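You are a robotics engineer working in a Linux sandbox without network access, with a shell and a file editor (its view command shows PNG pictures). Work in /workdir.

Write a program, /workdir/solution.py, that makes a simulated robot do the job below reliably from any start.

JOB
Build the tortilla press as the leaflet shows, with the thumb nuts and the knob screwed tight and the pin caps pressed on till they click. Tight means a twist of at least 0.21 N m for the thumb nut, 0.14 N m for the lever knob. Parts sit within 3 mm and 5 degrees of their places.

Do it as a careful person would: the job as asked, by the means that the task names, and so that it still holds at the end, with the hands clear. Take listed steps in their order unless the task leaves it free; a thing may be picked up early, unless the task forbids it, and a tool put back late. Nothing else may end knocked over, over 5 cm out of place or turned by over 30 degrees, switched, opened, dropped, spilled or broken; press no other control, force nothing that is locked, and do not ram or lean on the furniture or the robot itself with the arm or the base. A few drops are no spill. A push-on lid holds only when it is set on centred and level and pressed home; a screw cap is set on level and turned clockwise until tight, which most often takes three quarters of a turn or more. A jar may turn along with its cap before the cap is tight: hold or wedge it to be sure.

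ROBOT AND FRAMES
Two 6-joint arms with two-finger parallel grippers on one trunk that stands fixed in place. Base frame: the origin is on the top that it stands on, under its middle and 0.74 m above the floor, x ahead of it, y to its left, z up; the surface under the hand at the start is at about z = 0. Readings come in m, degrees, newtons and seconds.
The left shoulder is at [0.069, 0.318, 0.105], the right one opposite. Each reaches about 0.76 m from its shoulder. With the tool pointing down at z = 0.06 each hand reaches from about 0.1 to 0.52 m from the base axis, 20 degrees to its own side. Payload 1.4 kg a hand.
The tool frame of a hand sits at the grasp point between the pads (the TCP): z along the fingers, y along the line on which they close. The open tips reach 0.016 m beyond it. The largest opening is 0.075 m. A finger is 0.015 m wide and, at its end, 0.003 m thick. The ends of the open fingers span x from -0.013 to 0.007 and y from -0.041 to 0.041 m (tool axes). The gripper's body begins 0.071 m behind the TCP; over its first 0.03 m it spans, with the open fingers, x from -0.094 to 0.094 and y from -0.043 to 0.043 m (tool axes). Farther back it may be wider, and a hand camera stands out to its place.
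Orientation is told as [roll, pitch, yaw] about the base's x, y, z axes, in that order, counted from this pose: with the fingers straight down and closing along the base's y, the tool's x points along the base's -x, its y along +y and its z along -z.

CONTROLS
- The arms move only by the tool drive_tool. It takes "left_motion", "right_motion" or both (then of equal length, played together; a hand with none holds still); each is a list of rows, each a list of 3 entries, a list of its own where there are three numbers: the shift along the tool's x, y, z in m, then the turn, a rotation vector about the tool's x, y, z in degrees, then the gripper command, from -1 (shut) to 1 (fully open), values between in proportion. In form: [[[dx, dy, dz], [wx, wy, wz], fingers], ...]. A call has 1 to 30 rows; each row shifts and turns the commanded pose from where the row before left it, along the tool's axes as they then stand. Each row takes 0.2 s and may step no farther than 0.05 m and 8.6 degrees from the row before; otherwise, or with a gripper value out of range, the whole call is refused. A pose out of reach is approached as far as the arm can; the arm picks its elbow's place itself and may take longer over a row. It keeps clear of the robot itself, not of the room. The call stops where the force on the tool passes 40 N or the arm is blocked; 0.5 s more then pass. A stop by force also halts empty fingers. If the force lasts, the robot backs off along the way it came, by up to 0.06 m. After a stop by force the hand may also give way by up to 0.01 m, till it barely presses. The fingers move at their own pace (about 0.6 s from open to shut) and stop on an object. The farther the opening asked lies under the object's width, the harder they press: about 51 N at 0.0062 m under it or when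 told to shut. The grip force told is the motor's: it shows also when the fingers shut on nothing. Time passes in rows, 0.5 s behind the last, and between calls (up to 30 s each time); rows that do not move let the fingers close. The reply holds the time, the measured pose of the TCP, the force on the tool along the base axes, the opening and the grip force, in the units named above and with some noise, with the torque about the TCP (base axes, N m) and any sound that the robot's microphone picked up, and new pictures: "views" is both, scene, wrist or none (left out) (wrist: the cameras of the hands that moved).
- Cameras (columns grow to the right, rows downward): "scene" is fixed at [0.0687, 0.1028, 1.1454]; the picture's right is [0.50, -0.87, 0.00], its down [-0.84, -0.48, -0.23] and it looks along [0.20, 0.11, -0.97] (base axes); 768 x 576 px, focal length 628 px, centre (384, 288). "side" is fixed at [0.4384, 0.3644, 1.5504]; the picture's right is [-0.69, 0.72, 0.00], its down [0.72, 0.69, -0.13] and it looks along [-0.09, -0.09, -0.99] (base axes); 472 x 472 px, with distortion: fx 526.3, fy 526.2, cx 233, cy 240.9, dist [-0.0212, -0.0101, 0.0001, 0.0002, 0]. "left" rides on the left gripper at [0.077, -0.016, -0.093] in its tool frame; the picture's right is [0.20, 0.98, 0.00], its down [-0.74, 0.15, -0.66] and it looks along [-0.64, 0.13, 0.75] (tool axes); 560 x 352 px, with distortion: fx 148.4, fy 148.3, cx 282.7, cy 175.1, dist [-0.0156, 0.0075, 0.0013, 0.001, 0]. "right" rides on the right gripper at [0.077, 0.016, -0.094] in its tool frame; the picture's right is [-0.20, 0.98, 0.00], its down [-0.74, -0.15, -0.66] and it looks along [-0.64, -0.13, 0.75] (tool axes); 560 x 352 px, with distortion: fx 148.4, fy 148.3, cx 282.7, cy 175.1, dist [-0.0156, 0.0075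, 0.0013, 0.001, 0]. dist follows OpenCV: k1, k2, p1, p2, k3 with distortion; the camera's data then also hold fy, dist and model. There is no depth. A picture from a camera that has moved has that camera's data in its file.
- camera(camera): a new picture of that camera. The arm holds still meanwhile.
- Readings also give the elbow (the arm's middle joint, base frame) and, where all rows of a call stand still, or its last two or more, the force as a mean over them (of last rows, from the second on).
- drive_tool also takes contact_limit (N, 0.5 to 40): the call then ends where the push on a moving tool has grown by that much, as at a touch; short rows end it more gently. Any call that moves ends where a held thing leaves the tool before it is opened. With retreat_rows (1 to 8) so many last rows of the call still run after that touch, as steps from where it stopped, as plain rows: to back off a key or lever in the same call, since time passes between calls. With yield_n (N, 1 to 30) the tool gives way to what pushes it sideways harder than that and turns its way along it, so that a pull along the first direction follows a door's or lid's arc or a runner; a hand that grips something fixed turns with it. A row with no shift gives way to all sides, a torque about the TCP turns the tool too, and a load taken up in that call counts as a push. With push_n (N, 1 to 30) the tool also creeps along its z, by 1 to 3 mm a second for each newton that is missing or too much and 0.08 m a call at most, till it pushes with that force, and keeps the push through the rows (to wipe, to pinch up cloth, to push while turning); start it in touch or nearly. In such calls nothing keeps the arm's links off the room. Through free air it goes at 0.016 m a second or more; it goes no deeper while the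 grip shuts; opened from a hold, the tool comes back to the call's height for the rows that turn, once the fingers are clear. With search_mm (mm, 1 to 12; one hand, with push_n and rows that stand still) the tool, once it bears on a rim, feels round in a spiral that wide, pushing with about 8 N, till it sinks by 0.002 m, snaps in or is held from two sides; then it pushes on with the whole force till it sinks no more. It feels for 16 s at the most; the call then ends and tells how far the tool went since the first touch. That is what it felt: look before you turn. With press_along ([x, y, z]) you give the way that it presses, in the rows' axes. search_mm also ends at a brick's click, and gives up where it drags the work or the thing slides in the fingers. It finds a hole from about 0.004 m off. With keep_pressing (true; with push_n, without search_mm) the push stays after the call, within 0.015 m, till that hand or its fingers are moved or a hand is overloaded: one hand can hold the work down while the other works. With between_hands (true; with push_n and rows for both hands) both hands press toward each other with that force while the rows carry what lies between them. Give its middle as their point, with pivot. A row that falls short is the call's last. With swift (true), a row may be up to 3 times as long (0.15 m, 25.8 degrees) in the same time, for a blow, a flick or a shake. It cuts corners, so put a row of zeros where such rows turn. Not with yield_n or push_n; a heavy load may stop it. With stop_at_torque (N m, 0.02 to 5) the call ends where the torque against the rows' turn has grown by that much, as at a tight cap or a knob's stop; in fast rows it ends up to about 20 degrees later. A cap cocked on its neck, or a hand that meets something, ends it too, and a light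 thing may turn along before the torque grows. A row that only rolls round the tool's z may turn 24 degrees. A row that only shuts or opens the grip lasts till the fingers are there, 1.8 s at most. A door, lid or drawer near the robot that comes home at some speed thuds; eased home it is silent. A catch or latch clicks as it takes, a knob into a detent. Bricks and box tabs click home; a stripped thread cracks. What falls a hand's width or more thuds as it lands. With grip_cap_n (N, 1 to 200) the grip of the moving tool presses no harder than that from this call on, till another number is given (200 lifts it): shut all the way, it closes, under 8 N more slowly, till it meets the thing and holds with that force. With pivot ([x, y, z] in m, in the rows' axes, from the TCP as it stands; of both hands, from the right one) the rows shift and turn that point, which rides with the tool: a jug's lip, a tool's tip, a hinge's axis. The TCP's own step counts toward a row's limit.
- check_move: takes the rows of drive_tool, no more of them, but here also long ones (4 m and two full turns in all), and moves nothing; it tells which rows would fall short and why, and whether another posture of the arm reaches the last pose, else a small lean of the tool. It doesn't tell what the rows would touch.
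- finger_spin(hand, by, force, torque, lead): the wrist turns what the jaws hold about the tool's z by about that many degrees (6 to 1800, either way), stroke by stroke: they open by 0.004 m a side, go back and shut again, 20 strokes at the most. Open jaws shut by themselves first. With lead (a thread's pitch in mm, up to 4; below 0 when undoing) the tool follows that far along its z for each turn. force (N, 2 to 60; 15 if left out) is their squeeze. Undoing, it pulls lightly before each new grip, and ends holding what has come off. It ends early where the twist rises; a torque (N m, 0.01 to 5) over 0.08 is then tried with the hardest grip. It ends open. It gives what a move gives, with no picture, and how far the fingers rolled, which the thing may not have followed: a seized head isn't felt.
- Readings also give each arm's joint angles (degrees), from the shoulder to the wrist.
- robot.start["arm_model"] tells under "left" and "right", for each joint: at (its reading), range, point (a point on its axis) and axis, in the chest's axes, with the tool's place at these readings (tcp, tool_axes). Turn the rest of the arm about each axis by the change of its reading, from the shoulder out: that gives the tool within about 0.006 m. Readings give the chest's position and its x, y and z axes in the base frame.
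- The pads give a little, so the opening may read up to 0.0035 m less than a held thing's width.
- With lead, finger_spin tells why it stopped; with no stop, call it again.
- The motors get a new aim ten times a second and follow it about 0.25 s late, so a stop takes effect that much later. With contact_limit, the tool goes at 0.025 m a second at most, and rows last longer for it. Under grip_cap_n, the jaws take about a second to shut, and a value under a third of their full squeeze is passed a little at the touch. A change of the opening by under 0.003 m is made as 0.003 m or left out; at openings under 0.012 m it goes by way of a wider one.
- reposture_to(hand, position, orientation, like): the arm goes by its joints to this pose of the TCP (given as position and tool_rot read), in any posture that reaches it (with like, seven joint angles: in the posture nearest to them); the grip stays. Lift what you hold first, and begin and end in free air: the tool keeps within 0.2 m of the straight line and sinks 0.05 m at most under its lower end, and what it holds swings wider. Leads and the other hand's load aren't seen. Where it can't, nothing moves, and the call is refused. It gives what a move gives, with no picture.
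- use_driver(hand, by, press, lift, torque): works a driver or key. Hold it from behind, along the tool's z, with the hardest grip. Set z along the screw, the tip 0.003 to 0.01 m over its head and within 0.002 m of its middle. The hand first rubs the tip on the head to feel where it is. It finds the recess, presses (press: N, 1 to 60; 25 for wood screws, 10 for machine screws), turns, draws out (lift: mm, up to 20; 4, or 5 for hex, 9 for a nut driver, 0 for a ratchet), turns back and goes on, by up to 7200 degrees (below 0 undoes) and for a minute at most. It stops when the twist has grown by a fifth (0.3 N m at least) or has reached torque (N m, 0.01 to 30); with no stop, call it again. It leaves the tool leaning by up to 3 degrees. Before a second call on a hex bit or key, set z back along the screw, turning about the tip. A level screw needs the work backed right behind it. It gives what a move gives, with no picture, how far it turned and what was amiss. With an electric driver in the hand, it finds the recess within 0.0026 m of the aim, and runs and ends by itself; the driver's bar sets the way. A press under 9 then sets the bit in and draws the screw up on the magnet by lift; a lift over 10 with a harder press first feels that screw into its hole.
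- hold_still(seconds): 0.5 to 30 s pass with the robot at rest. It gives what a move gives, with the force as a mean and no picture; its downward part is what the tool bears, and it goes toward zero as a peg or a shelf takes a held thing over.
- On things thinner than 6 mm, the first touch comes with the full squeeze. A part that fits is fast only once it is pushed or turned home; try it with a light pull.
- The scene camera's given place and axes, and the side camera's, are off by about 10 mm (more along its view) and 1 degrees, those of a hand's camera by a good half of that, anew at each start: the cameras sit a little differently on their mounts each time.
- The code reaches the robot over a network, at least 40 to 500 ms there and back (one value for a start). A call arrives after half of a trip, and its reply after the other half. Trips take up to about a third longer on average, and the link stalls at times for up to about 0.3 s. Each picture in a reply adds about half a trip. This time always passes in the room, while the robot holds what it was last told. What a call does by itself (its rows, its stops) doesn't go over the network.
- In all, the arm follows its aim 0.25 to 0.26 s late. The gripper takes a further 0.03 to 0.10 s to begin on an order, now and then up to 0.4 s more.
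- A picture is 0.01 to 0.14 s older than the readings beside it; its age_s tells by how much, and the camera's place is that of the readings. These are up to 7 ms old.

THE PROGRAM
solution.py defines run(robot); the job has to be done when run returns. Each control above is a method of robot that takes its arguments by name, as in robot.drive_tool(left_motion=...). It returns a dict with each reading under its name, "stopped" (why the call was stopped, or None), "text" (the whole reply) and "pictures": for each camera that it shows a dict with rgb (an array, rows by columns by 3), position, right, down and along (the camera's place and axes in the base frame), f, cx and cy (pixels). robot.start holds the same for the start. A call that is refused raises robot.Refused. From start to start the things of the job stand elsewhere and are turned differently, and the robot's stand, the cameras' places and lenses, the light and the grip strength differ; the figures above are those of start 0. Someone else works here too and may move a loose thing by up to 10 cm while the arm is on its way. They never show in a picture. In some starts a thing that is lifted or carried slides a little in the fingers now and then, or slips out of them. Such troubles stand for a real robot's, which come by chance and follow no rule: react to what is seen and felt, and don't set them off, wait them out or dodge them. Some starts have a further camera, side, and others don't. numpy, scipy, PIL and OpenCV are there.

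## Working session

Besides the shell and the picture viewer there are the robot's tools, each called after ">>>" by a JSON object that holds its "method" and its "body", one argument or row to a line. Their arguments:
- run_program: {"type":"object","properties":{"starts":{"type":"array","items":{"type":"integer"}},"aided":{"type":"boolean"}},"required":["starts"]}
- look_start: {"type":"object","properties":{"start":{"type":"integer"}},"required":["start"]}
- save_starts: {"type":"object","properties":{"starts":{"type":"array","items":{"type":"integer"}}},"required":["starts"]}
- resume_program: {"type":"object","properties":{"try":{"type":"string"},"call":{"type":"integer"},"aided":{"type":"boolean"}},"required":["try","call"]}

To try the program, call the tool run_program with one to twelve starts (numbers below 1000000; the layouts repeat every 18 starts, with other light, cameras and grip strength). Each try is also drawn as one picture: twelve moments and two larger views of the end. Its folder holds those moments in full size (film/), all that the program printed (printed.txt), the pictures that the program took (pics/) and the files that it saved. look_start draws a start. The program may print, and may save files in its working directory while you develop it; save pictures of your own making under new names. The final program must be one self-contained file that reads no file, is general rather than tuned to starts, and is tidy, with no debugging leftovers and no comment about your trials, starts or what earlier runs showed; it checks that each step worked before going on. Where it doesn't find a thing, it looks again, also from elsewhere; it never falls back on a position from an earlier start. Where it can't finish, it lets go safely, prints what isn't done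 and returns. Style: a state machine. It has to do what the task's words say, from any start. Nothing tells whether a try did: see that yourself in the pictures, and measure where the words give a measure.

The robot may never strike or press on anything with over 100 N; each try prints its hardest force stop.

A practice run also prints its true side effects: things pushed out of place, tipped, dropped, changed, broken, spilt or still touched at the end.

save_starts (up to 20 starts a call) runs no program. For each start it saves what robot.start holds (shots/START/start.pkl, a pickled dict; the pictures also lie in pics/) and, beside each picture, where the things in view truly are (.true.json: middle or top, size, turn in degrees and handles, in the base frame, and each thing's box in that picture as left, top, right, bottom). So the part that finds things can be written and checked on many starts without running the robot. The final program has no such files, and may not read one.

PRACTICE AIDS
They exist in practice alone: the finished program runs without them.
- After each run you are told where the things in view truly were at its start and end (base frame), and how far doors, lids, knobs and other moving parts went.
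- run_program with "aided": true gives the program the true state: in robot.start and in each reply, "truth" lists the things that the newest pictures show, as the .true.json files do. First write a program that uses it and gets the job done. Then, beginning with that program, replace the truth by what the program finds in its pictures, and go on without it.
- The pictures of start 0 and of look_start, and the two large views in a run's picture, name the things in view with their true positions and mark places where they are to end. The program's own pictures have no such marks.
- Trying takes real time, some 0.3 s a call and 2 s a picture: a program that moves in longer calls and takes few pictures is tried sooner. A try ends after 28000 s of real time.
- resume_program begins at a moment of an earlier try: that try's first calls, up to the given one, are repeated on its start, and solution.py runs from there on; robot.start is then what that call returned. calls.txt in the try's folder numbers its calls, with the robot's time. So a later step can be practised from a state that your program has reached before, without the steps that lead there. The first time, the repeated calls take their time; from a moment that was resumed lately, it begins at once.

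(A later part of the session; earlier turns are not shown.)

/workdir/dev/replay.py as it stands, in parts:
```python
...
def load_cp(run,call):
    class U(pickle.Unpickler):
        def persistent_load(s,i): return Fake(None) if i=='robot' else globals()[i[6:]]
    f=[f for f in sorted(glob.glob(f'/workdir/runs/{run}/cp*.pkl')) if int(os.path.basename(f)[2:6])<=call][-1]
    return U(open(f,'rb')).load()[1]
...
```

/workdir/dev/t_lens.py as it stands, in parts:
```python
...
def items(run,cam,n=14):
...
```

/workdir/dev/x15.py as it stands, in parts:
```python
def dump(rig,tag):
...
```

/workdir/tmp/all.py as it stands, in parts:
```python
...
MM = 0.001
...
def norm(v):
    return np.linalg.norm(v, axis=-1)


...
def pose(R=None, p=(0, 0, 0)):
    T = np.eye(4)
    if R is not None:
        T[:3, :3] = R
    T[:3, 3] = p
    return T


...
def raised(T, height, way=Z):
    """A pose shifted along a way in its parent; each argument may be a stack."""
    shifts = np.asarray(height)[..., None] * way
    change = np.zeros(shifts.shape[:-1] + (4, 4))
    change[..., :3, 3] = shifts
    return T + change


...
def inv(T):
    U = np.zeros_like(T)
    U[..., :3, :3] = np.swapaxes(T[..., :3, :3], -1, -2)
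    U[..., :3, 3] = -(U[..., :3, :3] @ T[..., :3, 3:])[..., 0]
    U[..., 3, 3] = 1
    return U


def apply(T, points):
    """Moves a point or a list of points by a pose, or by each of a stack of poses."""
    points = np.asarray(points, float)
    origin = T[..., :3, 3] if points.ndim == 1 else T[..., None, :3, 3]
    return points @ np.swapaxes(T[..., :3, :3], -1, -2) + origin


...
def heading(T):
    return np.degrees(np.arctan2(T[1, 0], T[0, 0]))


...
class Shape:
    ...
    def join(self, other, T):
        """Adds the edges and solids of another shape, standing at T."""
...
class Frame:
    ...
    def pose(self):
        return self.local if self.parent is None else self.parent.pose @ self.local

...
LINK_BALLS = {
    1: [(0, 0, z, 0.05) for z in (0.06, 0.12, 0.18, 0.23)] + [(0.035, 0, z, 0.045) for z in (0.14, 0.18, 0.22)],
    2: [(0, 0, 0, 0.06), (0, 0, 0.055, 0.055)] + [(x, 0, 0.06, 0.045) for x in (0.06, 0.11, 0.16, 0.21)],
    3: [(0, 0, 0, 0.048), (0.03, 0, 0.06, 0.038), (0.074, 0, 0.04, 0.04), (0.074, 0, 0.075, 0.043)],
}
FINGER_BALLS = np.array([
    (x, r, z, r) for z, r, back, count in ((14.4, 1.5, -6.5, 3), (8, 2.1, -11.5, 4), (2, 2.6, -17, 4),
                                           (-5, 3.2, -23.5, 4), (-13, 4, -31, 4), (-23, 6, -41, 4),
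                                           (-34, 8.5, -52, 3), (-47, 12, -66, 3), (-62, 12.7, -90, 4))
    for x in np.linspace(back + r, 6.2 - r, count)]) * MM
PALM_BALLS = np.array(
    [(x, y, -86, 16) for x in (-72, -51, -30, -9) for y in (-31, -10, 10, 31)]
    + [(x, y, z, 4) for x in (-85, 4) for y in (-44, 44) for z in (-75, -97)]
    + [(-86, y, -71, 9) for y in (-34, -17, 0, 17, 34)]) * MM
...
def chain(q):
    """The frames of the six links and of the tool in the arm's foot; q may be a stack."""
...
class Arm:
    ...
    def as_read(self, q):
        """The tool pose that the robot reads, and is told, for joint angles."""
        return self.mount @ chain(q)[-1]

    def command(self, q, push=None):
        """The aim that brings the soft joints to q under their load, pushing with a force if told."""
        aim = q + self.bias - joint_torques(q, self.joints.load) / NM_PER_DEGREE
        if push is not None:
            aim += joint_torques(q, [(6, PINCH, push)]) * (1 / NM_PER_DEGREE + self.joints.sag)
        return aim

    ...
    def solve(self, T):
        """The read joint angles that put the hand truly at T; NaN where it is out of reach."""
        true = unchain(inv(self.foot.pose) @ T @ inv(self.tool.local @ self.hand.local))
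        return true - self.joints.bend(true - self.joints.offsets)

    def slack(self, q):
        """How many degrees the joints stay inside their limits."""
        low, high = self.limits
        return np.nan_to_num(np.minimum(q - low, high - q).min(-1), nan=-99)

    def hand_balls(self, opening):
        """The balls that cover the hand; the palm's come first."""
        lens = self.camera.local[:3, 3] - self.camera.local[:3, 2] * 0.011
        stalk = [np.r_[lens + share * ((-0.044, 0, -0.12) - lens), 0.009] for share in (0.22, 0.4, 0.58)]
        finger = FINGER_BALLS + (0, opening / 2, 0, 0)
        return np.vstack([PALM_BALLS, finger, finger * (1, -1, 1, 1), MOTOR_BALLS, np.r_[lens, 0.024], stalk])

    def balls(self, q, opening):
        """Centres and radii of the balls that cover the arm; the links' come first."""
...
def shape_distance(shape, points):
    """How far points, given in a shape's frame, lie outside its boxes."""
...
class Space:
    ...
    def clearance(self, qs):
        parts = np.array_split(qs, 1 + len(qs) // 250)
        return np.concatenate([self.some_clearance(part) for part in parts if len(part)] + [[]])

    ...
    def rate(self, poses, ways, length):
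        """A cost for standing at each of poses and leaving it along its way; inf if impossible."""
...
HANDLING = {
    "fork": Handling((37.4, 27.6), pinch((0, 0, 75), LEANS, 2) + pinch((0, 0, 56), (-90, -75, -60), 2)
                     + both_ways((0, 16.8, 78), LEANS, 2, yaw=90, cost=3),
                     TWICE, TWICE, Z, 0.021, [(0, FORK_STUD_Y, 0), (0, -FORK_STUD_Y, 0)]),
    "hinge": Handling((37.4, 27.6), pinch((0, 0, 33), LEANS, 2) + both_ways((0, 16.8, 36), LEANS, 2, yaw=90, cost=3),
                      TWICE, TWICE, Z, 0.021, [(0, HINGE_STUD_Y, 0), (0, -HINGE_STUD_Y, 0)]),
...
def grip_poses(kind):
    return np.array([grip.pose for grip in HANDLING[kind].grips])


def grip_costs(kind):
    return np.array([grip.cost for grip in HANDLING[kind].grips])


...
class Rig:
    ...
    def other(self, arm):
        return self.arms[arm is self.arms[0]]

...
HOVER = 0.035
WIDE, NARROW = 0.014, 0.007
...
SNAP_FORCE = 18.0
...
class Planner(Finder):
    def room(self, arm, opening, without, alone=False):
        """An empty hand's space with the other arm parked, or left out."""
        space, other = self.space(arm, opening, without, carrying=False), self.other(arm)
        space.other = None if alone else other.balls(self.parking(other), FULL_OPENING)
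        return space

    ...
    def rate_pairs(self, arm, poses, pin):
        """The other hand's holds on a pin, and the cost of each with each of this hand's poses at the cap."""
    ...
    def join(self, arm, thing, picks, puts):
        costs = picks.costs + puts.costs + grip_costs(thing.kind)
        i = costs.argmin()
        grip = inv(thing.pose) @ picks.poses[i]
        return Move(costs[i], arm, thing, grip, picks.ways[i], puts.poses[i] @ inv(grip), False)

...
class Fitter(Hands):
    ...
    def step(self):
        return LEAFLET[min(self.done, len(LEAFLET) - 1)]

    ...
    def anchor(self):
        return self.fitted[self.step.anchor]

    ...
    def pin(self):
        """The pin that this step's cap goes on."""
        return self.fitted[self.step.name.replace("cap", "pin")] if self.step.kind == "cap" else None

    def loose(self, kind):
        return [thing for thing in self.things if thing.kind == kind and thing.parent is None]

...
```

```bash
cd /workdir/dev; export OMP_NUM_THREADS=1; cat > t_134c.py <<'E'
from replay import *
job=load_cp('056_start134',808); job.park=lambda a:None; job.set_fingers=lambda a,o:None
L_,R_=job.arms; cap=job.loose('cap')[0]; how=HANDLING['cap']
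print([(t.kind,(t.centre/MM).round()) for t in job.things], heading(cap.pose))
poses=(cap.pose@how.turns@grip_poses('cap')[:,None])
for a in job.arms:
    q=a.solve(poses); sl=a.slack(q); sp=job.room(a,how.width+WIDE,[cap])
    for i,j in zip(*np.nonzero(sl>-3)):
        c,r=a.balls(q[i,j][None],sp.opening)
        worst=min(((shape_distance(t.shape,apply(inv(t.pose),c[0]))-r).min(),t.kind,int((shape_distance(t.shape,apply(inv(t.pose),c[0]))-r).argmin())) for t in job.things if t is not cap)
        if (c[0,:,2]-r).min()>-0.002: print(a.name,i,j,q[i,j].round(0),'slack',sl[i,j].round(1),'up',a.slack(a.solve(raised(poses[i,j],HOVER))).round(1),'gap',(sp.clearance(q[i,j][None])/MM).round(1),round(worst[0]/MM,1),worst[1:], 'table',((c[0,:,2]-r).min()/MM).round(1))
E
python t_134c.py
```

```text
[('base', array([357., 252.,  20.])), ('lever', array([348., 253., 110.])), ('pad', array([348., 252.,  85.])), ('fork', array([239., 254.,  72.])), ('nut', array([238., 197.,  38.])), ('cap', array([474., 223.,  61.])), ('nut', array([474., 183.,  38.])), ('leaflet', array([636., 252., 131.])), ('nut', array([240., 311.,  38.])), ('rest', array([402., 407.,   7.])), ('nut', array([476., 319.,  38.])), ('pin', array([240., 256., 103.])), ('pin', array([476., 255.,  62.])), ('hinge', array([476., 251.,  51.])), ('plate', array([379., 252.,  58.])), ('cap', array([510., 134.,  11.])), ('knob', array([370.,  26.,  17.]))] 16.306253898471034
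left 6 0 [  -9.   37.   -5.   52.  -17. -119.] slack -1.4 up -1.4 gap [-13.1] -13.1 ('nut', 69) table 4.4
left 7 0 [  -6.   36.    1.   44.  -25. -118.] slack 0.1 up 0.1 gap [-22.3] -22.3 ('lever', 113) table 3.9
left 8 0 [  -4.   35.    7.   35.  -34. -117.] slack 0.8 up 0.8 gap [-29.2] -29.2 ('lever', 113) table 3.5
left 9 0 [-12.  36.  -7.  43. -31.  53.] slack 45.3 up 38.2 gap [-33.8] -33.8 ('plate', 116) table 3.7
left 10 0 [-15.  40. -16.  52. -23.  52.] slack 35.9 up 28.6 gap [-25.8] -25.8 ('plate', 116) table 4.0
left 11 0 [-18.  46. -26.  62. -15.  51.] slack 26.0 up 18.2 gap [-21.3] -21.3 ('lever', 116) table 4.5
left 12 0 [-21.  53. -40.  73.  -8.  49.] slack 14.8 up 5.7 gap [-7.8] -7.8 ('lever', 116) table 5.1
left 13 0 [-24.  65. -62.  89.  -0.  47.] slack -1.2 up -99.0 gap [-22.4] -22.4 ('fork', 4) table 5.8
left 18 7 [-27.  27.  14.  16.  29. -37.] slack 58.7 up 58.7 gap [0.1] 0.1 ('base', 59) table 3.2
left 19 7 [-21.  39. -14.  49.  14. -38.] slack 39.2 up 32.0 gap [-0.7] -0.7 ('base', 59) table 3.7
right 18 7 [ 48.  66. -55.  44. -22.  24.] slack 11.2 up -99.0 gap [0.1] 0.1 ('base', 59) table 3.2
```

```bash
cd /workdir/dev; export OMP_NUM_THREADS=1; cat > t_meet.py <<'E'
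from replay import *
import glob,re
job=load_cp('056_start126',918); L_,R_=job.arms
def balls(a,q,op):
    fr=[a.mount@T for T in chain(q)]
    gs=[(f'L{i}',fr[i],np.array(b)) for i,b in LINK_BALLS.items()]
    hb=a.hand_balls(op); n=len(PALM_BALLS); m=len(FINGER_BALLS)
    gs+=[('palm',fr[-1],hb[:n]),('fing',fr[-1],hb[n:n+2*m]),('motor',fr[-1],hb[n+2*m:n+2*m+4]),('cam',fr[-1],hb[n+2*m+4:])]
    return {k:(apply(T,b[:,:3]),b[:,3]) for k,T,b in gs}
def gaps(ql,qr):
    A,B=balls(L_,ql,0.022),balls(R_,qr,0.022)
    return {(a,b):(cdist(A[a][0],B[b][0])-A[a][1][:,None]-B[b][1]).min() for a in A for b in B}
rows=[]
for d in sorted(glob.glob('/workdir/runs/0[45][0-9]_start*')):
    if not os.path.exists(d+'/joints.txt') or not os.path.exists(d+'/log.txt'): continue
    J=[l.split() for l in open(d+'/joints.txt')]; k=0; prev=None
    for line in open(d+'/log.txt',errors='ignore'):
        n=len(re.findall(r' [lr] n=\d+ p=',line))
        if n==2 and 'drive_tool' in line:
            ql,al,qr,ar=[np.array(J[k+i][s:s+6],float) for i in(0,1) for s in(4,10)]
            lead=norm((chain(al)[-1]-chain(ql)[-1])[:3,3])
            if lead>0.02: rows.append((os.path.basename(d),line.split()[0],'other arm' in line,'snap' in line,ql,al,qr,ar))
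        k+=n
print(len(rows))
pickle.dump(rows,open('../tmp/meet.pkl','wb'))
out=[]
for r in rows:
    if r[2] or r[3]:
        g=gaps(r[5],r[7]); ks=sorted(g,key=g.get); nf=[k for k in ks if 'fing' not in k]
        tcp=(L_.as_read(r[5])[:3,3]-R_.as_read(r[7])[:3,3])/MM
        out.append((g[nf[0]],f"{r[0]} {r[1]} {'MEET' if r[2] else 'snap'} tcp {tcp.round()} "+' '.join(f'{a}-{b}:{g[a,b]/MM:.0f}' for a,b in ks[:3])+' | '+' '.join(f'{a}-{b}:{g[a,b]/MM:.0f}' for a,b in nf[:3])))
for _,s in sorted(out)[:28]: print(s)
print(len(out)); [print(s) for _,s in out if 'MEET' in s]
E
python t_meet.py
```

```text
225
041_start76 [642 snap tcp [ -4. -60. -22.] cam-palm:-28 cam-motor:-20 cam-fing:-14 | cam-palm:-28 cam-motor:-20 cam-L3:7
042_start94 [582 snap tcp [  0. -62. -24.] cam-palm:-27 cam-motor:-21 cam-fing:-14 | cam-palm:-27 cam-motor:-21 cam-L3:6
056_start130 [671 snap tcp [  3. -60. -19.] cam-palm:-27 fing-fing:-14 cam-motor:-12 | cam-palm:-27 cam-motor:-12 cam-L3:5
056_start135 [720 snap tcp [  0. -48. -14.] cam-palm:-22 fing-fing:-8 cam-motor:-6 | cam-palm:-22 cam-motor:-6 cam-L3:21
055_start117 [649 snap tcp [ -5. -59. -12.] cam-palm:-20 fing-fing:-15 palm-fing:-7 | cam-palm:-20 cam-motor:-6 cam-L3:22
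055_start123 [570 snap tcp [ -9. -43.  -7.] fing-fing:-20 palm-palm:-16 palm-fing:-15 | palm-palm:-16 palm-motor:-2 motor-palm:9
055_start115 [565 snap tcp [ 23. -58. -26.] cam-palm:-16 palm-fing:-6 fing-fing:-5 | cam-palm:-16 cam-motor:11 cam-L3:23
048_start108 [841 MEET tcp [ 18. -19.  -3.] L1-palm:-11 L1-fing:-10 fing-fing:-5 | L1-palm:-11 L1-motor:22 L1-L3:38
048_start105 [589 snap tcp [ -9. -31.  -7.] fing-fing:-19 palm-fing:-15 palm-palm:-10 | palm-palm:-10 palm-motor:5 motor-palm:14
048_start101 [561 snap tcp [ 15. -59. -38.] palm-fing:-14 fing-fing:-8 cam-palm:-8 | cam-palm:-8 cam-motor:13 cam-L3:38
042_start86 [756 snap tcp [ 36. -15. -14.] L1-palm:-8 L1-fing:-7 fing-fing:-6 | L1-palm:-8 L1-motor:31 cam-palm:37
041_start72 [800 snap tcp [14. -8. -1.] L1-palm:-5 fing-fing:-3 L1-fing:-2 | L1-palm:-5 L1-motor:26 L1-L3:38
055_start116 [871 snap tcp [  3. -22.  -1.] fing-fing:-12 L1-palm:-5 palm-fing:-2 | L1-palm:-5 L1-L3:19 palm-palm:20
041_start83 [509 snap tcp [ 16. -59. -37.] palm-fing:-13 fing-fing:-6 cam-palm:-5 | cam-palm:-5 cam-motor:16 cam-L3:39
048_start103 [636 snap tcp [  9. -28. -10.] palm-fing:-17 fing-fing:-8 palm-palm:-4 | palm-palm:-4 palm-motor:20 motor-palm:22
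042_start92 [614 snap tcp [ 20. -64. -38.] palm-fing:-13 fing-fing:-10 cam-palm:-3 | cam-palm:-3 cam-motor:17 cam-L3:38
055_start121 [611 snap tcp [ 10. -33. -12.] palm-fing:-17 fing-fing:-8 palm-palm:-3 | palm-palm:-3 palm-motor:18 motor-palm:22
056_start128 [548 snap tcp [ 25. -71. -36.] palm-fing:-14 fing-fing:-4 cam-palm:-3 | cam-palm:-3 cam-motor:16 cam-L3:35
048_start102 [579 snap tcp [-14. -33.  -4.] fing-fing:-9 palm-cam:-2 fing-cam:7 | palm-cam:-2 L3-cam:17 motor-cam:19
041_start78 [648 snap tcp [ -7. -34.  -2.] fing-fing:-10 palm-cam:-2 fing-cam:8 | palm-cam:-2 motor-cam:24 palm-palm:41
056_start132 [594 snap tcp [-10. -38.  -4.] fing-fing:-11 palm-cam:-2 fing-cam:10 | palm-cam:-2 motor-cam:22 palm-palm:38
055_start120 [723 snap tcp [-11. -29.  -8.] fing-fing:-7 palm-cam:-1 fing-cam:8 | palm-cam:-1 L3-cam:22 motor-cam:25
042_start90 [881 snap tcp [12. -0. -1.] fing-fing:-3 L1-palm:-1 L1-fing:3 | L1-palm:-1 L1-motor:27 L1-L3:34
048_start110 [631 snap tcp [ 15. -48. -28.] fing-fing:-12 cam-fing:-7 palm-fing:-1 | cam-palm:-0 cam-motor:32 cam-L3:63
055_start119 [592 snap tcp [ 21. -55. -36.] palm-fing:-8 fing-fing:-2 cam-palm:0 | cam-palm:0 cam-motor:21 cam-L3:40
056_start129 [697 snap tcp [ 19. -43. -20.] fing-fing:-7 cam-palm:2 palm-fing:4 | cam-palm:2 cam-motor:27 cam-L3:32
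042_start78 [650 snap tcp [ -5. -21.  -3.] fing-fing:-7 palm-cam:3 fing-cam:9 | palm-cam:3 motor-cam:31 palm-palm:50
056_start124 [685 snap tcp [-26. -25.  -1.] fing-fing:-6 palm-cam:3 fing-cam:11 | palm-cam:3 L3-cam:36 motor-cam:41
77
048_start108 [841 MEET tcp [ 18. -19.  -3.] L1-palm:-11 L1-fing:-10 fing-fing:-5 | L1-palm:-11 L1-motor:22 L1-L3:38
056_start126 [962 MEET tcp [ 5. -2.  8.] fing-fing:-5 palm-fing:14 L1-palm:15 | L1-palm:15 L1-L3:28 palm-palm:30
```

```bash
cd /workdir/dev; export OMP_NUM_THREADS=1; cat > t_meet2.py <<'E'
exec(open('t_meet.py').read().split('rows=[]')[0])
LINK_BALLS[1]=LINK_BALLS[1][:4]
rows=pickle.load(open('../tmp/meet.pkl','rb'))
for r in rows:
    g=gaps(r[5],r[7])
    if r[2] or (r[3] and min(v for k,v in g.items() if k[0] in('L1','L2') or k[1] in ('L1','L2'))<0.06):
        print(r[0],r[1],'MEET' if r[2] else 'snap','L',r[5].round(),'R',r[7].round())
        for nm,a,b in(('aa',r[5],r[7]),('qa',r[4],r[7]),('aq',r[5],r[6])):
            g=gaps(a,b); ks=sorted((k for k in g if k[0][0]=='L' or k[1][0]=='L'),key=g.get)
            print('    ',nm,' '.join(f'{a}-{b}:{g[a,b]/MM:.0f}' for a,b in ks[:6]))
E
python t_meet2.py; grep -a -h "other arm" /workdir/runs/0[45]*/log.txt | sed 's/.*   //' | cut -c1-200 | sort | uniq -c
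```

```text
041_start72 [800 snap L [ 44.  -6.  47.  81. -52. -21.] R [ 87.  36.   9. -34. -32. -69.]
     aa L1-palm:-5 L1-fing:-2 L1-motor:26 L1-L3:38 L2-L3:68 cam-L3:82
     qa L1-palm:-4 L1-fing:-1 L1-motor:26 L1-L3:39 L2-L3:69 cam-L3:89
     aq L1-L3:37 L1-palm:43 L1-fing:51 L1-motor:58 cam-L3:76 L2-L3:86
041_start73 [535 snap L [-41.  72. -67.  22. -52.  -2.] R [ 2. 12. 22. 32. 23. 81.]
     aa fing-L3:42 L3-cam:42 palm-L3:48 L2-cam:60 motor-L3:83 L3-palm:91
     qa L3-cam:67 L2-cam:80 fing-L3:81 palm-L3:82 L3-palm:112 L3-fing:121
     aq L3-cam:62 fing-L3:78 palm-L3:83 L2-cam:104 motor-L3:118 L3-palm:130
041_start76 [642 snap L [ -13.   40.   -8.   51.  -54. -101.] R [ 35.  49. -44.  52.  45. -58.]
     aa cam-L3:7 L3-fing:42 L3-palm:45 L2-fing:59 L2-palm:62 L3-motor:82
     qa cam-L3:39 L3-fing:74 L3-palm:77 L2-fing:85 L2-palm:88 L3-motor:115
     aq cam-L3:32 L3-palm:90 L3-fing:90 cam-L2:103 palm-L3:112 fing-L3:117
041_start79 [555 snap L [ -0.  38.  -6.  63. -55. -86.] R [ 47.  48. -38.  31.  34. -54.]
     aa cam-L3:33 L2-fing:54 L2-palm:57 L3-fing:59 L3-palm:65 L2-motor:96
     qa cam-L3:65 L2-fing:82 L2-palm:84 L3-fing:87 L3-palm:93 L2-motor:123
     aq cam-L3:25 L3-palm:107 L3-fing:110 L2-palm:116 L2-fing:120 fing-L3:122
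041_start83 [509 snap L [  1.  41. -10.  67. -55. -80.] R [ 47.  48. -38.  27.  30. -45.]
     aa cam-L3:39 L2-fing:57 L2-palm:61 L3-fing:61 L3-palm:68 L2-motor:99
     qa cam-L3:70 L2-fing:88 L2-palm:92 L3-fing:93 L3-palm:99 L2-motor:127
     aq cam-L3:26 L3-palm:109 L3-fing:111 L2-palm:117 L2-fing:119 fing-L3:125
042_start86 [560 snap L [ 13.  42. -10.  70. -53. -68.] R [ 56.  62. -59.  26.  12. -41.]
     aa L2-fing:58 L2-palm:59 cam-L3:59 L3-fing:76 L2-L3:85 L3-palm:86
     qa L2-fing:82 cam-L3:82 L2-palm:84 L3-fing:103 L2-L3:106 L1-palm:110
     aq cam-L3:33 L2-L3:106 L2-palm:110 L3-palm:112 L3-fing:113 L2-fing:113
042_start86 [756 snap L [ 41.  -8.  54.  71. -61. -22.] R [ 89.  34.  12. -37. -34. -60.]
     aa L1-palm:-8 L1-fing:-7 L1-motor:31 L1-L3:43 L2-L3:66 cam-L3:81
     qa L1-palm:-7 L1-fing:-6 L1-motor:31 L1-L3:43 L2-L3:66 cam-L3:91
     aq L1-palm:37 L1-fing:44 L1-L3:44 L1-motor:58 cam-L3:71 L2-L3:82
042_start90 [881 snap L [ 44.  -7.  48.  79. -51. -22.] R [ 87.  36.   9. -32. -34. -68.]
     aa L1-palm:-1 L1-fing:3 L1-motor:27 L1-L3:34 L2-L3:66 cam-L3:79
     qa L1-palm:-1 L1-fing:4 L1-motor:28 L1-L3:34 L2-L3:67 cam-L3:84
     aq L1-L3:34 L1-palm:42 L1-fing:50 L1-motor:56 cam-L3:72 L2-L3:84
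042_start92 [614 snap L [  2.  35.   1.  48. -56. -83.] R [ 50.  45. -27.  12.  21. -56.]
     aa cam-L3:38 L2-fing:53 L3-fing:54 L2-palm:56 L3-palm:63 L2-motor:94
     qa cam-L3:73 L2-fing:83 L3-fing:86 L2-palm:88 L3-palm:95 L2-motor:125
     aq cam-L3:25 L3-palm:105 L3-fing:109 L2-palm:117 fing-L3:117 L2-fing:121
042_start94 [582 snap L [ -13.   40.   -9.   50.  -53. -101.] R [ 35.  49. -44.  51.  45. -58.]
     aa cam-L3:6 L3-fing:40 L3-palm:44 L2-fing:57 L2-palm:60 L3-motor:81
     qa cam-L3:41 L3-fing:73 L3-palm:77 L2-fing:85 L2-palm:89 L3-motor:115
     aq cam-L3:29 L3-palm:88 L3-fing:89 cam-L2:102 palm-L3:110 fing-L3:115
048_start101 [561 snap L [  1.  40.  -7.  65. -55. -80.] R [ 47.  49. -40.  28.  30. -44.]
     aa cam-L3:38 L2-fing:55 L3-fing:59 L2-palm:60 L3-palm:66 L2-motor:97
     qa cam-L3:69 L2-fing:86 L2-palm:91 L3-fing:92 L3-palm:97 L2-motor:126
     aq cam-L3:25 L3-palm:109 L3-fing:110 L2-palm:117 L2-fing:120 L3-L3:125
048_start107 [535 snap L [ 12.  41.  -7.  69. -55. -67.] R [ 57.  58. -51.  21.  12. -43.]
     aa L2-fing:51 L2-palm:53 cam-L3:62 L3-fing:69 L2-L3:83 L3-palm:86
     qa L2-fing:77 L2-palm:80 cam-L3:84 L3-fing:98 L2-L3:104 L1-palm:106
     aq cam-L3:30 L2-L3:106 L2-palm:111 L3-palm:111 L3-fing:114 L2-fing:114
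048_start108 [841 MEET L [ 44.  -6.  48.  83. -52. -20.] R [ 88.  36.   9. -35. -30. -68.]
     aa L1-palm:-11 L1-fing:-10 L1-motor:22 L1-L3:38 L2-L3:66 cam-L3:84
     qa L1-palm:-10 L1-fing:-9 L1-motor:23 L1-L3:39 L2-L3:68 cam-L3:92
     aq L1-L3:37 L1-palm:51 L1-fing:59 L1-motor:64 cam-L3:76 L2-L3:90
055_start116 [871 snap L [ 27. -26.  43.  80. -32. -62.] R [ 86.  33.   1. -10. -30. -49.]
     aa L1-palm:-5 L1-fing:5 L1-L3:22 L1-motor:32 L2-L3:41 cam-L3:53
     qa L1-palm:-5 L1-fing:5 L1-L3:20 L1-motor:31 L2-L3:40 cam-L3:73
     aq L1-L3:29 cam-L3:40 L1-palm:41 L1-fing:50 L1-motor:58 palm-L3:61
055_start122 [589 snap L [ 13.  42.  -8.  66. -54. -67.] R [ 56.  64. -62.  28.  13. -41.]
     aa L2-fing:54 L2-palm:56 cam-L3:62 L3-fing:75 L2-L3:84 L3-palm:86
     qa L2-fing:78 L2-palm:81 cam-L3:84 L3-fing:101 L2-L3:104 L1-palm:106
     aq cam-L3:33 L2-L3:108 L2-palm:111 L3-palm:111 L3-fing:112 L2-fing:113
055_start122 [798 snap L [ 41.  -8.  54.  69. -61. -22.] R [ 81.  34.  35. -71. -31.  96.]
     aa L1-cam:19 L1-fing:91 L1-palm:99 L1-motor:125 L2-cam:138 L1-L3:140
     qa L1-cam:19 L1-fing:92 L1-palm:100 L1-motor:125 L2-cam:137 L1-L3:140
     aq L1-cam:30 L1-palm:131 L1-fing:132 L1-motor:151 fing-L3:152 cam-L3:152
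056_start125 [547 snap L [ 12.  43. -11.  73. -55. -66.] R [ 57.  59. -53.  22.  11. -43.]
     aa L2-fing:49 L2-palm:50 cam-L3:62 L3-fing:71 L2-L3:75 L1-palm:87
     qa L2-fing:75 L2-palm:77 cam-L3:84 L1-palm:96 L2-L3:97 L3-fing:102
     aq cam-L3:32 L2-L3:102 L2-palm:110 L3-palm:112 L2-fing:113 L3-fing:114
056_start126 [962 MEET L [ 26. -29.  44.  72. -30. -61.] R [ 87.  37.   8. -30. -37. -68.]
     aa L1-palm:15 L1-fing:23 L1-L3:28 L1-motor:32 cam-L3:56 L2-L3:70
     qa L1-palm:15 L1-fing:22 L1-L3:27 L1-motor:32 cam-L3:68 L2-L3:68
     aq L1-L3:33 cam-L3:51 L1-palm:51 L1-motor:56 L1-fing:61 palm-L3:82
056_start128 [548 snap L [  2.  37.  -1.  49. -56. -83.] R [ 51.  47. -30.  15.  21. -56.]
     aa cam-L3:35 L2-fing:47 L3-fing:49 L2-palm:50 L3-palm:58 L2-motor:89
     qa cam-L3:66 L2-fing:74 L3-fing:78 L2-palm:78 L3-palm:86 L2-motor:116
     aq cam-L3:23 L3-palm:100 L3-fing:102 L2-palm:110 L2-fing:114 fing-L3:120
056_start130 [671 snap L [-12.  43. -13.  58. -54. -98.] R [ 36.  49. -42.  50.  46. -58.]
     aa cam-L3:5 L3-fing:43 L3-palm:45 L2-fing:56 L2-palm:58 L3-motor:84
     qa cam-L3:37 L3-fing:75 L3-palm:77 L2-fing:83 L2-palm:86 L3-motor:116
     aq cam-L3:32 L3-fing:97 L3-palm:97 cam-L2:109 palm-L3:114 fing-L3:118
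056_start133 [548 snap L [  0.  37.  -2.  59. -56. -87.] R [ 48.  47. -37.  30.  33. -54.]
     aa cam-L3:33 L2-fing:52 L2-palm:55 L3-fing:55 L3-palm:62 L2-motor:94
     qa cam-L3:64 L2-fing:80 L2-palm:83 L3-fing:84 L3-palm:90 L2-motor:122
     aq cam-L3:28 L3-palm:105 L3-fing:108 L2-palm:115 L2-fing:118 fing-L3:125
      1 0.06] F=[0.8, -0.1, 0.2] M=[-0.11, 0.0, 0.02] w=21.4/51.5  stopped in row 3 (left hand): the arm was blocked (arm near the other arm); the commanded pose is now the measured one stopped in row 3 (left
      1 [221 573s] ASK left [-82.  56. -43.  48.  -1.  -2.] left hand would fall short: row 15, 16 (row 15: the arm would meet the other arm; short by 0.004 m and 0.0 degrees; no c
      1 [222 573s] ASK left [-82.  45. -20.  27.  -1.  -2.] left hand would fall short: row 15, 16 (row 15: the arm would meet the other arm; short by 0.005 m and 0.0 degrees; no c
      1 [225 573s] ASK left [-82.  44. -14.  12.  -0.  -2.] left hand would fall short: row 15, 16 (row 15: the arm would meet the other arm; short by 0.01 m and 0.0 degrees; no cl
      1 [226 573s] ASK left [-82.  52. -32.  32.  -1.  -2.] left hand would fall short: row 15, 16 (row 15: the arm would meet the other arm; short by 0.009 m and 0.0 degrees; no c
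      1 [227 573s] ASK left [-82.  44. -14.  12.  -0.  -2.] left hand would fall short: row 15, 16 (row 15: the arm would meet the other arm; short by 0.004 m and 0.0 degrees; no c
      1 [41 110s] ASK left [-83.  43. -37.  76.  -1. -52.] left hand would fall short: row 15, 16 (row 15: the arm would meet the other arm; short by 0.021 m and 2.0 degrees; no c
      1 [42 110s] ASK left [-83.  43. -37.  76.  -1. -52.] left hand would fall short: row 15, 16 (row 15: the arm would meet the other arm; short by 0.021 m and 2.0 degrees; no c
      1 [554 1454s] ASK left [-82.  56. -43.  48.  -1.  -2.] left hand would fall short: row 16 (row 16: the arm would meet the other arm; short by 0.035 m and 0.0 degrees; no clear
      1 [555 1454s] ASK left [-82.  52. -33.  32.  -1.  -2.] left hand would fall short: row 15, 16 (row 15: the arm would meet the other arm; short by 0.007 m and 0.0 degrees; no c
      1 [556 1454s] ASK left [-82.  43. -13.  12.  -0.  -2.] left hand would fall short: row 15, 16 (row 15: the arm would meet the other arm; short by 0.009 m and 0.0 degrees; no c
      1 [575 1647s] ASK left [-82.  52. -32.  32.  -1.  -2.] left hand would fall short: row 16 (row 16: the arm would meet the other arm; short by 0.033 m and 0.0 degrees; no clear
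      1 [612 1861s] ASK left [-82.  56. -43.  48.  -1.  -2.] left hand would fall short: row 16 (row 16: the arm would meet the other arm; short by 0.031 m and 0.0 degrees; no clear
      1 [613 1861s] ASK left [-82.  45. -20.  26.  -1.  -2.] left hand would fall short: row 16 (row 16: the arm would meet the other arm; short by 0.032 m and 0.0 degrees; no clear
      1 [615 1861s] ASK left [-82.  44. -13.  12.  -0.  -2.] left hand would fall short: row 15, 16 (row 15: the arm would meet the other arm; short by 0.007 m and 0.0 degrees; no c
      1 [617 1861s] ASK left [-82.  52. -32.  32.  -1.  -2.] left hand would fall short: row 15, 16 (row 15: the arm would meet the other arm; short by 0.005 m and 0.0 degrees; no c
      1 [618 1861s] ASK left [-82.  44. -13.  12.  -0.  -2.] left hand would fall short: row 16 (row 16: the arm would meet the other arm; short by 0.03 m and 0.0 degrees; no clear 
      1 left hand out of reach, approached as far as the arm can: row 12 (row 12: the arm would meet the other arm; short by 0.013 m and 1.0 degrees)
      1 right hand out of reach, approached as far as the arm can: row 11 (row 11: the arm would meet the other arm; short by 0.012 m and 2.0 degrees)
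      1 right hand out of reach, approached as far as the arm can: row 4 (row 4: the arm would meet the other arm; short by 0.003 m and 1.0 degrees)
```

```bash
cd /workdir/dev; export OMP_NUM_THREADS=1; grep -a -l "other arm" /workdir/runs/0[45]*/log.txt; grep -a "^\[84[0-3] " ../runs/048_start108/log.txt | grep -a drive_tool | sed 's/F=.*   //' | cut -c1-300; cat > t_meet3.py <<'E'
exec(open('t_meet.py').read().split('rows=[]')[0])
rows=pickle.load(open('../tmp/meet.pkl','rb'))
def segs(a,q):
    fr=[a.mount@T for T in chain(q)]; P=[T[:3,3] for T in fr]
    t=np.linspace(0,1,40)[:,None]; line=lambda a,b:a+(b-a)*t
    back=apply(fr[6],np.array([0,0,-0.1663]))
    return dict(foot=line(P[0]*(1,1,0),P[0]),up=line(P[1],P[2]),fore=line(P[2],P[3]),wr=line(P[3],P[4]),hand=line(P[4],P[6]),hb=line(back,apply(fr[6],np.array([0,0,-0.07]))),w2t=line(P[3],P[6]))
D=[]
for r in rows:
    A,B=segs(L_,r[5]),segs(R_,r[7]); D.append({(a,b):cdist(A[a],B[b]).min() for a in A for b in B})
meet=[i for i,r in enumerate(rows) if r[2]]; ok=[i for i,r in enumerate(rows) if not r[2]]
for k in D[0]:
    m=min(D[i][k] for i in ok); j=min(ok,key=lambda i:D[i][k])
    if any(D[i][k]<m+0.004 for i in meet): print(k,'min ok',round(m/MM),rows[j][0],'meet',[round(D[i][k]/MM) for i in meet])
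E
python t_meet3.py
```

```text
/workdir/runs/041_start73/log.txt
/workdir/runs/042_start90/log.txt
/workdir/runs/042_start91/log.txt
/workdir/runs/047_start37/log.txt
/workdir/runs/048_start108/log.txt
/workdir/runs/055_start117/log.txt
/workdir/runs/055_start119/log.txt
/workdir/runs/056_start126/log.txt
/workdir/runs/056_start127/log.txt
[840 1988s] drive_tool l n=6 p=[244.63 274.22 110.94] lag=[ 16.1   29.73 -24.12] dq=[ 2.52  0.58 -2.26 -9.63  3.47  0.69] 
[841 1989s] drive_tool l n=6 p=[247.29 276.31 110.84] lag=[ 20.81  35.76 -27.62] dq=[  2.89   0.72  -2.92 -11.64   3.58   0.97] 0.06] F=[0.8, -0.1, 0.2] M=[-0.11, 0.0, 0.02] w=21.4/51.5  stopped in row 3 (left hand): the arm was blocked (arm near the other arm); the commanded pose is now the measure
[842 1992s] drive_tool l n=10 p=[246.28 274.99 111.02] lag=[ 0.5 -0.3 -0.2] dq=[ 0.49 -0.14  0.06 -0.09 -0.13  0.21] 
[843 1994s] drive_tool l n=4 p=[245.87 273.49 111.1 ] lag=[-0.3 -1.5  0.2] dq=[ 0.04 -0.28 -0.13  0.24  0.23  0.36] 
('foot', 'foot') min ok 600 041_start72 meet [600, 600]
('foot', 'fore') min ok 224 042_start90 meet [226, 223]
('foot', 'wr') min ok 153 042_start90 meet [154, 152]
('foot', 'hand') min ok 128 048_start108 meet [124, 137]
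('foot', 'hb') min ok 143 042_start86 meet [139, 158]
('foot', 'w2t') min ok 142 042_start86 meet [138, 159]
('up', 'wr') min ok 132 055_start116 meet [145, 135]
('up', 'hand') min ok 119 042_start86 meet [113, 129]
('up', 'hb') min ok 135 042_start86 meet [130, 150]
('up', 'w2t') min ok 131 042_start86 meet [127, 151]
```

```bash
cd /workdir/dev; export OMP_NUM_THREADS=1; cat > t_meet4.py <<'E'
exec(open('t_meet.py').read().split('rows=[]')[0])
rows=pickle.load(open('../tmp/meet.pkl','rb'))
def sh(a,q):
    o=job.other(a); c,r=a.balls(q,0.022); return (norm(c-o.mount[:3,3])-r).min(-1)
for r in rows:
    d=min(sh(R_,r[7]),sh(L_,r[5]))
    if (r[2] or r[3]) and d<0.17: print(r[0],r[1],'MEET' if r[2] else 'snap',round(d/MM),r[5].round(),r[7].round())
for run,call in(('056_start126',918),('056_start134',808)):
    job=load_cp(run,call); job.park=lambda a:None; job.set_fingers=lambda a,o:None; L_,R_=job.arms
    T=job.anchor.pose@job.step.seat; cap=job.loose('cap')[0]
    how=HANDLING['cap']; poses=T@how.seat_turns@grip_poses('cap')[:,None]
    c=job.room(R_,how.width+NARROW,[cap],job.pin).rate(poses,T[:3,:3]@how.way,how.travel); way=job.pin.pose[:3,1]
    for i,j in zip(*np.nonzero(np.isfinite(c))):
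        q=R_.solve(poses[i,j]); aim=R_.command(q,way*SNAP_FORCE); h,pc=job.rate_pairs(R_,poses[i,j][None],job.pin)
        print(i,j,c[i,j].round(2),grip_costs('cap')[i].round(1),q.round(0),pc.min().round(2),'sh',round(sh(R_,aim)/MM),L_.solve(h[pc[:,0].argmin()]).round())
E
python t_meet4.py
```

```text
041_start72 [800 snap 41 [ 44.  -6.  47.  81. -52. -21.] [ 87.  36.   9. -34. -32. -69.]
042_start80 [826 snap 161 [ 50. -25.  58.  73. -56. -27.] [ 69.  45. -43.  40.  18. -18.]
042_start86 [756 snap 55 [ 41.  -8.  54.  71. -61. -22.] [ 89.  34.  12. -37. -34. -60.]
042_start90 [881 snap 41 [ 44.  -7.  48.  79. -51. -22.] [ 87.  36.   9. -32. -34. -68.]
048_start108 [841 MEET 41 [ 44.  -6.  48.  83. -52. -20.] [ 88.  36.   9. -35. -30. -68.]
055_start116 [871 snap 66 [ 27. -26.  43.  80. -32. -62.] [ 86.  33.   1. -10. -30. -49.]
055_start122 [798 snap 84 [ 41.  -8.  54.  69. -61. -22.] [ 81.  34.  35. -71. -31.  96.]
056_start126 [962 MEET 48 [ 26. -29.  44.  72. -30. -61.] [ 87.  37.   8. -30. -37. -68.]
0 0 0.1 0.6 [ 66.  45. -43.  55.  15. -21.] 3.48 sh 176 [ 52. -27.  56.  59. -52. -24.]
0 19 0.24 0.6 [ 85.  37.  10. -27. -47. -68.] 3.07 sh 35 [ 12. -35.  42.  65.  -4. -78.]
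0 20 0.16 0.6 [ 83.  33.   2.  -2. -39. -51.] 3.37 sh 78 [ 27. -28.  42.  66. -20. -61.]
0 21 0.09 0.6 [ 80.  32.  -7.  16. -27. -39.] 3.94 sh 115 [ 47.  -5.  45.  71. -48. -20.]
0 22 0.09 0.6 [ 75.  34. -17.  31. -14. -31.] 4.37 sh 137 [ 47.  -5.  45.  71. -48. -20.]
0 23 0.09 0.6 [ 71.  38. -28.  43.   0. -25.] 4.45 sh 161 [ 47.  -5.  45.  71. -48. -20.]
1 19 0.69 0.4 [ 86.  41.  -1. -13. -56. -62.] 4.94 sh 21 [ 17. -51.  52.  57.  -9. -74.]
1 20 0.32 0.4 [ 84.  39. -11.  15. -46. -44.] inf sh 69 [ -12.  -51.   51.   61.   20. -100.]
1 21 0.22 0.4 [ 81.  40. -23.  34. -33. -34.] 4.95 sh 103 [ 27. -28.  42.  66. -20. -61.]
1 22 0.27 0.4 [ 77.  44. -36.  49. -19. -28.] 4.55 sh 127 [ 47.  -5.  45.  71. -48. -20.]
1 23 0.37 0.4 [ 72.  52. -57.  65.  -4. -24.] 4.69 sh 152 [ 47.  -5.  45.  71. -48. -20.]
2 20 0.71 0.2 [ 85.  49. -31.  36. -52. -35.] inf sh 59 [ -12.  -51.   51.   61.   20. -100.]
2 21 0.47 0.2 [ 82.  53. -48.  56. -38. -28.] inf sh 91 [ -12.  -51.   51.   61.   20. -100.]
16 18 6.13 0.4 [ 81.  39.  28. -64. -55.  90.] 3.8 sh 37 [ -8. -53.  52.  56. -11.  83.]
16 19 3.03 0.4 [ 80.  30.  24. -30. -51. 114.] 3.56 sh 90 [ 17. -51.  52.  57.  -9. -74.]
17 18 2.32 0.6 [ 78.  37.  32. -67. -42.  89.] 2.58 sh 56 [ 47.  -5.  45.  71. -48. -20.]
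17 19 0.61 0.6 [ 77.  29.  30. -41. -39. 109.] 2.83 sh 98 [ 12. -35.  42.  65.  -4. -78.]
0 0 0.09 0.6 [ 67.  47. -45.  59.  13. -18.] 3.73 sh 171 [ 52. -26.  56.  64. -52. -27.]
0 20 0.15 0.6 [ 84.  33.   3.   1. -41. -48.] 3.44 sh 82 [ 13. -35.  43.  69.  -3. -80.]
0 21 0.08 0.6 [ 81.  32.  -7.  20. -29. -36.] 4.2 sh 112 [ 28. -27.  43.  71. -20. -63.]
0 22 0.08 0.6 [ 76.  34. -17.  34. -16. -28.] 5.5 sh 134 [ 47.  -4.  45.  75. -47. -22.]
0 23 0.09 0.6 [ 72.  39. -29.  46.  -2. -22.] 5.62 sh 157 [ 47.  -4.  45.  75. -47. -22.]
1 20 0.69 0.4 [ 85.  39. -12.  18. -48. -42.] inf sh 69 [ -10.  -51.   52.   65.   20. -102.]
1 21 0.21 0.4 [ 82.  41. -24.  37. -35. -31.] 5.02 sh 99 [ 28. -27.  43.  71. -20. -63.]
1 22 0.27 0.4 [ 78.  45. -38.  53. -21. -25.] 5.75 sh 123 [ 47.  -4.  45.  75. -47. -22.]
1 23 1.53 0.4 [ 73.  56. -64.  72.  -6. -21.] 7.14 sh 146 [ 47.  -4.  45.  75. -47. -22.]
2 21 0.46 0.2 [ 83.  55. -51.  61. -40. -25.] inf sh 86 [ -10.  -51.   52.   65.   20. -102.]
16 19 3.74 0.4 [ 82.  29.  25. -27. -53. 116.] 3.96 sh 87 [ 18. -51.  53.  61.  -9. -76.]
17 18 2.42 0.6 [ 79.  36.  33. -64. -45.  92.] 2.4 sh 63 [ 52. -26.  56.  64. -52. -27.]
17 19 0.84 0.6 [ 78.  28.  31. -38. -42. 111.] 2.9 sh 104 [ 52. -26.  56.  64. -52. -27.]
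```

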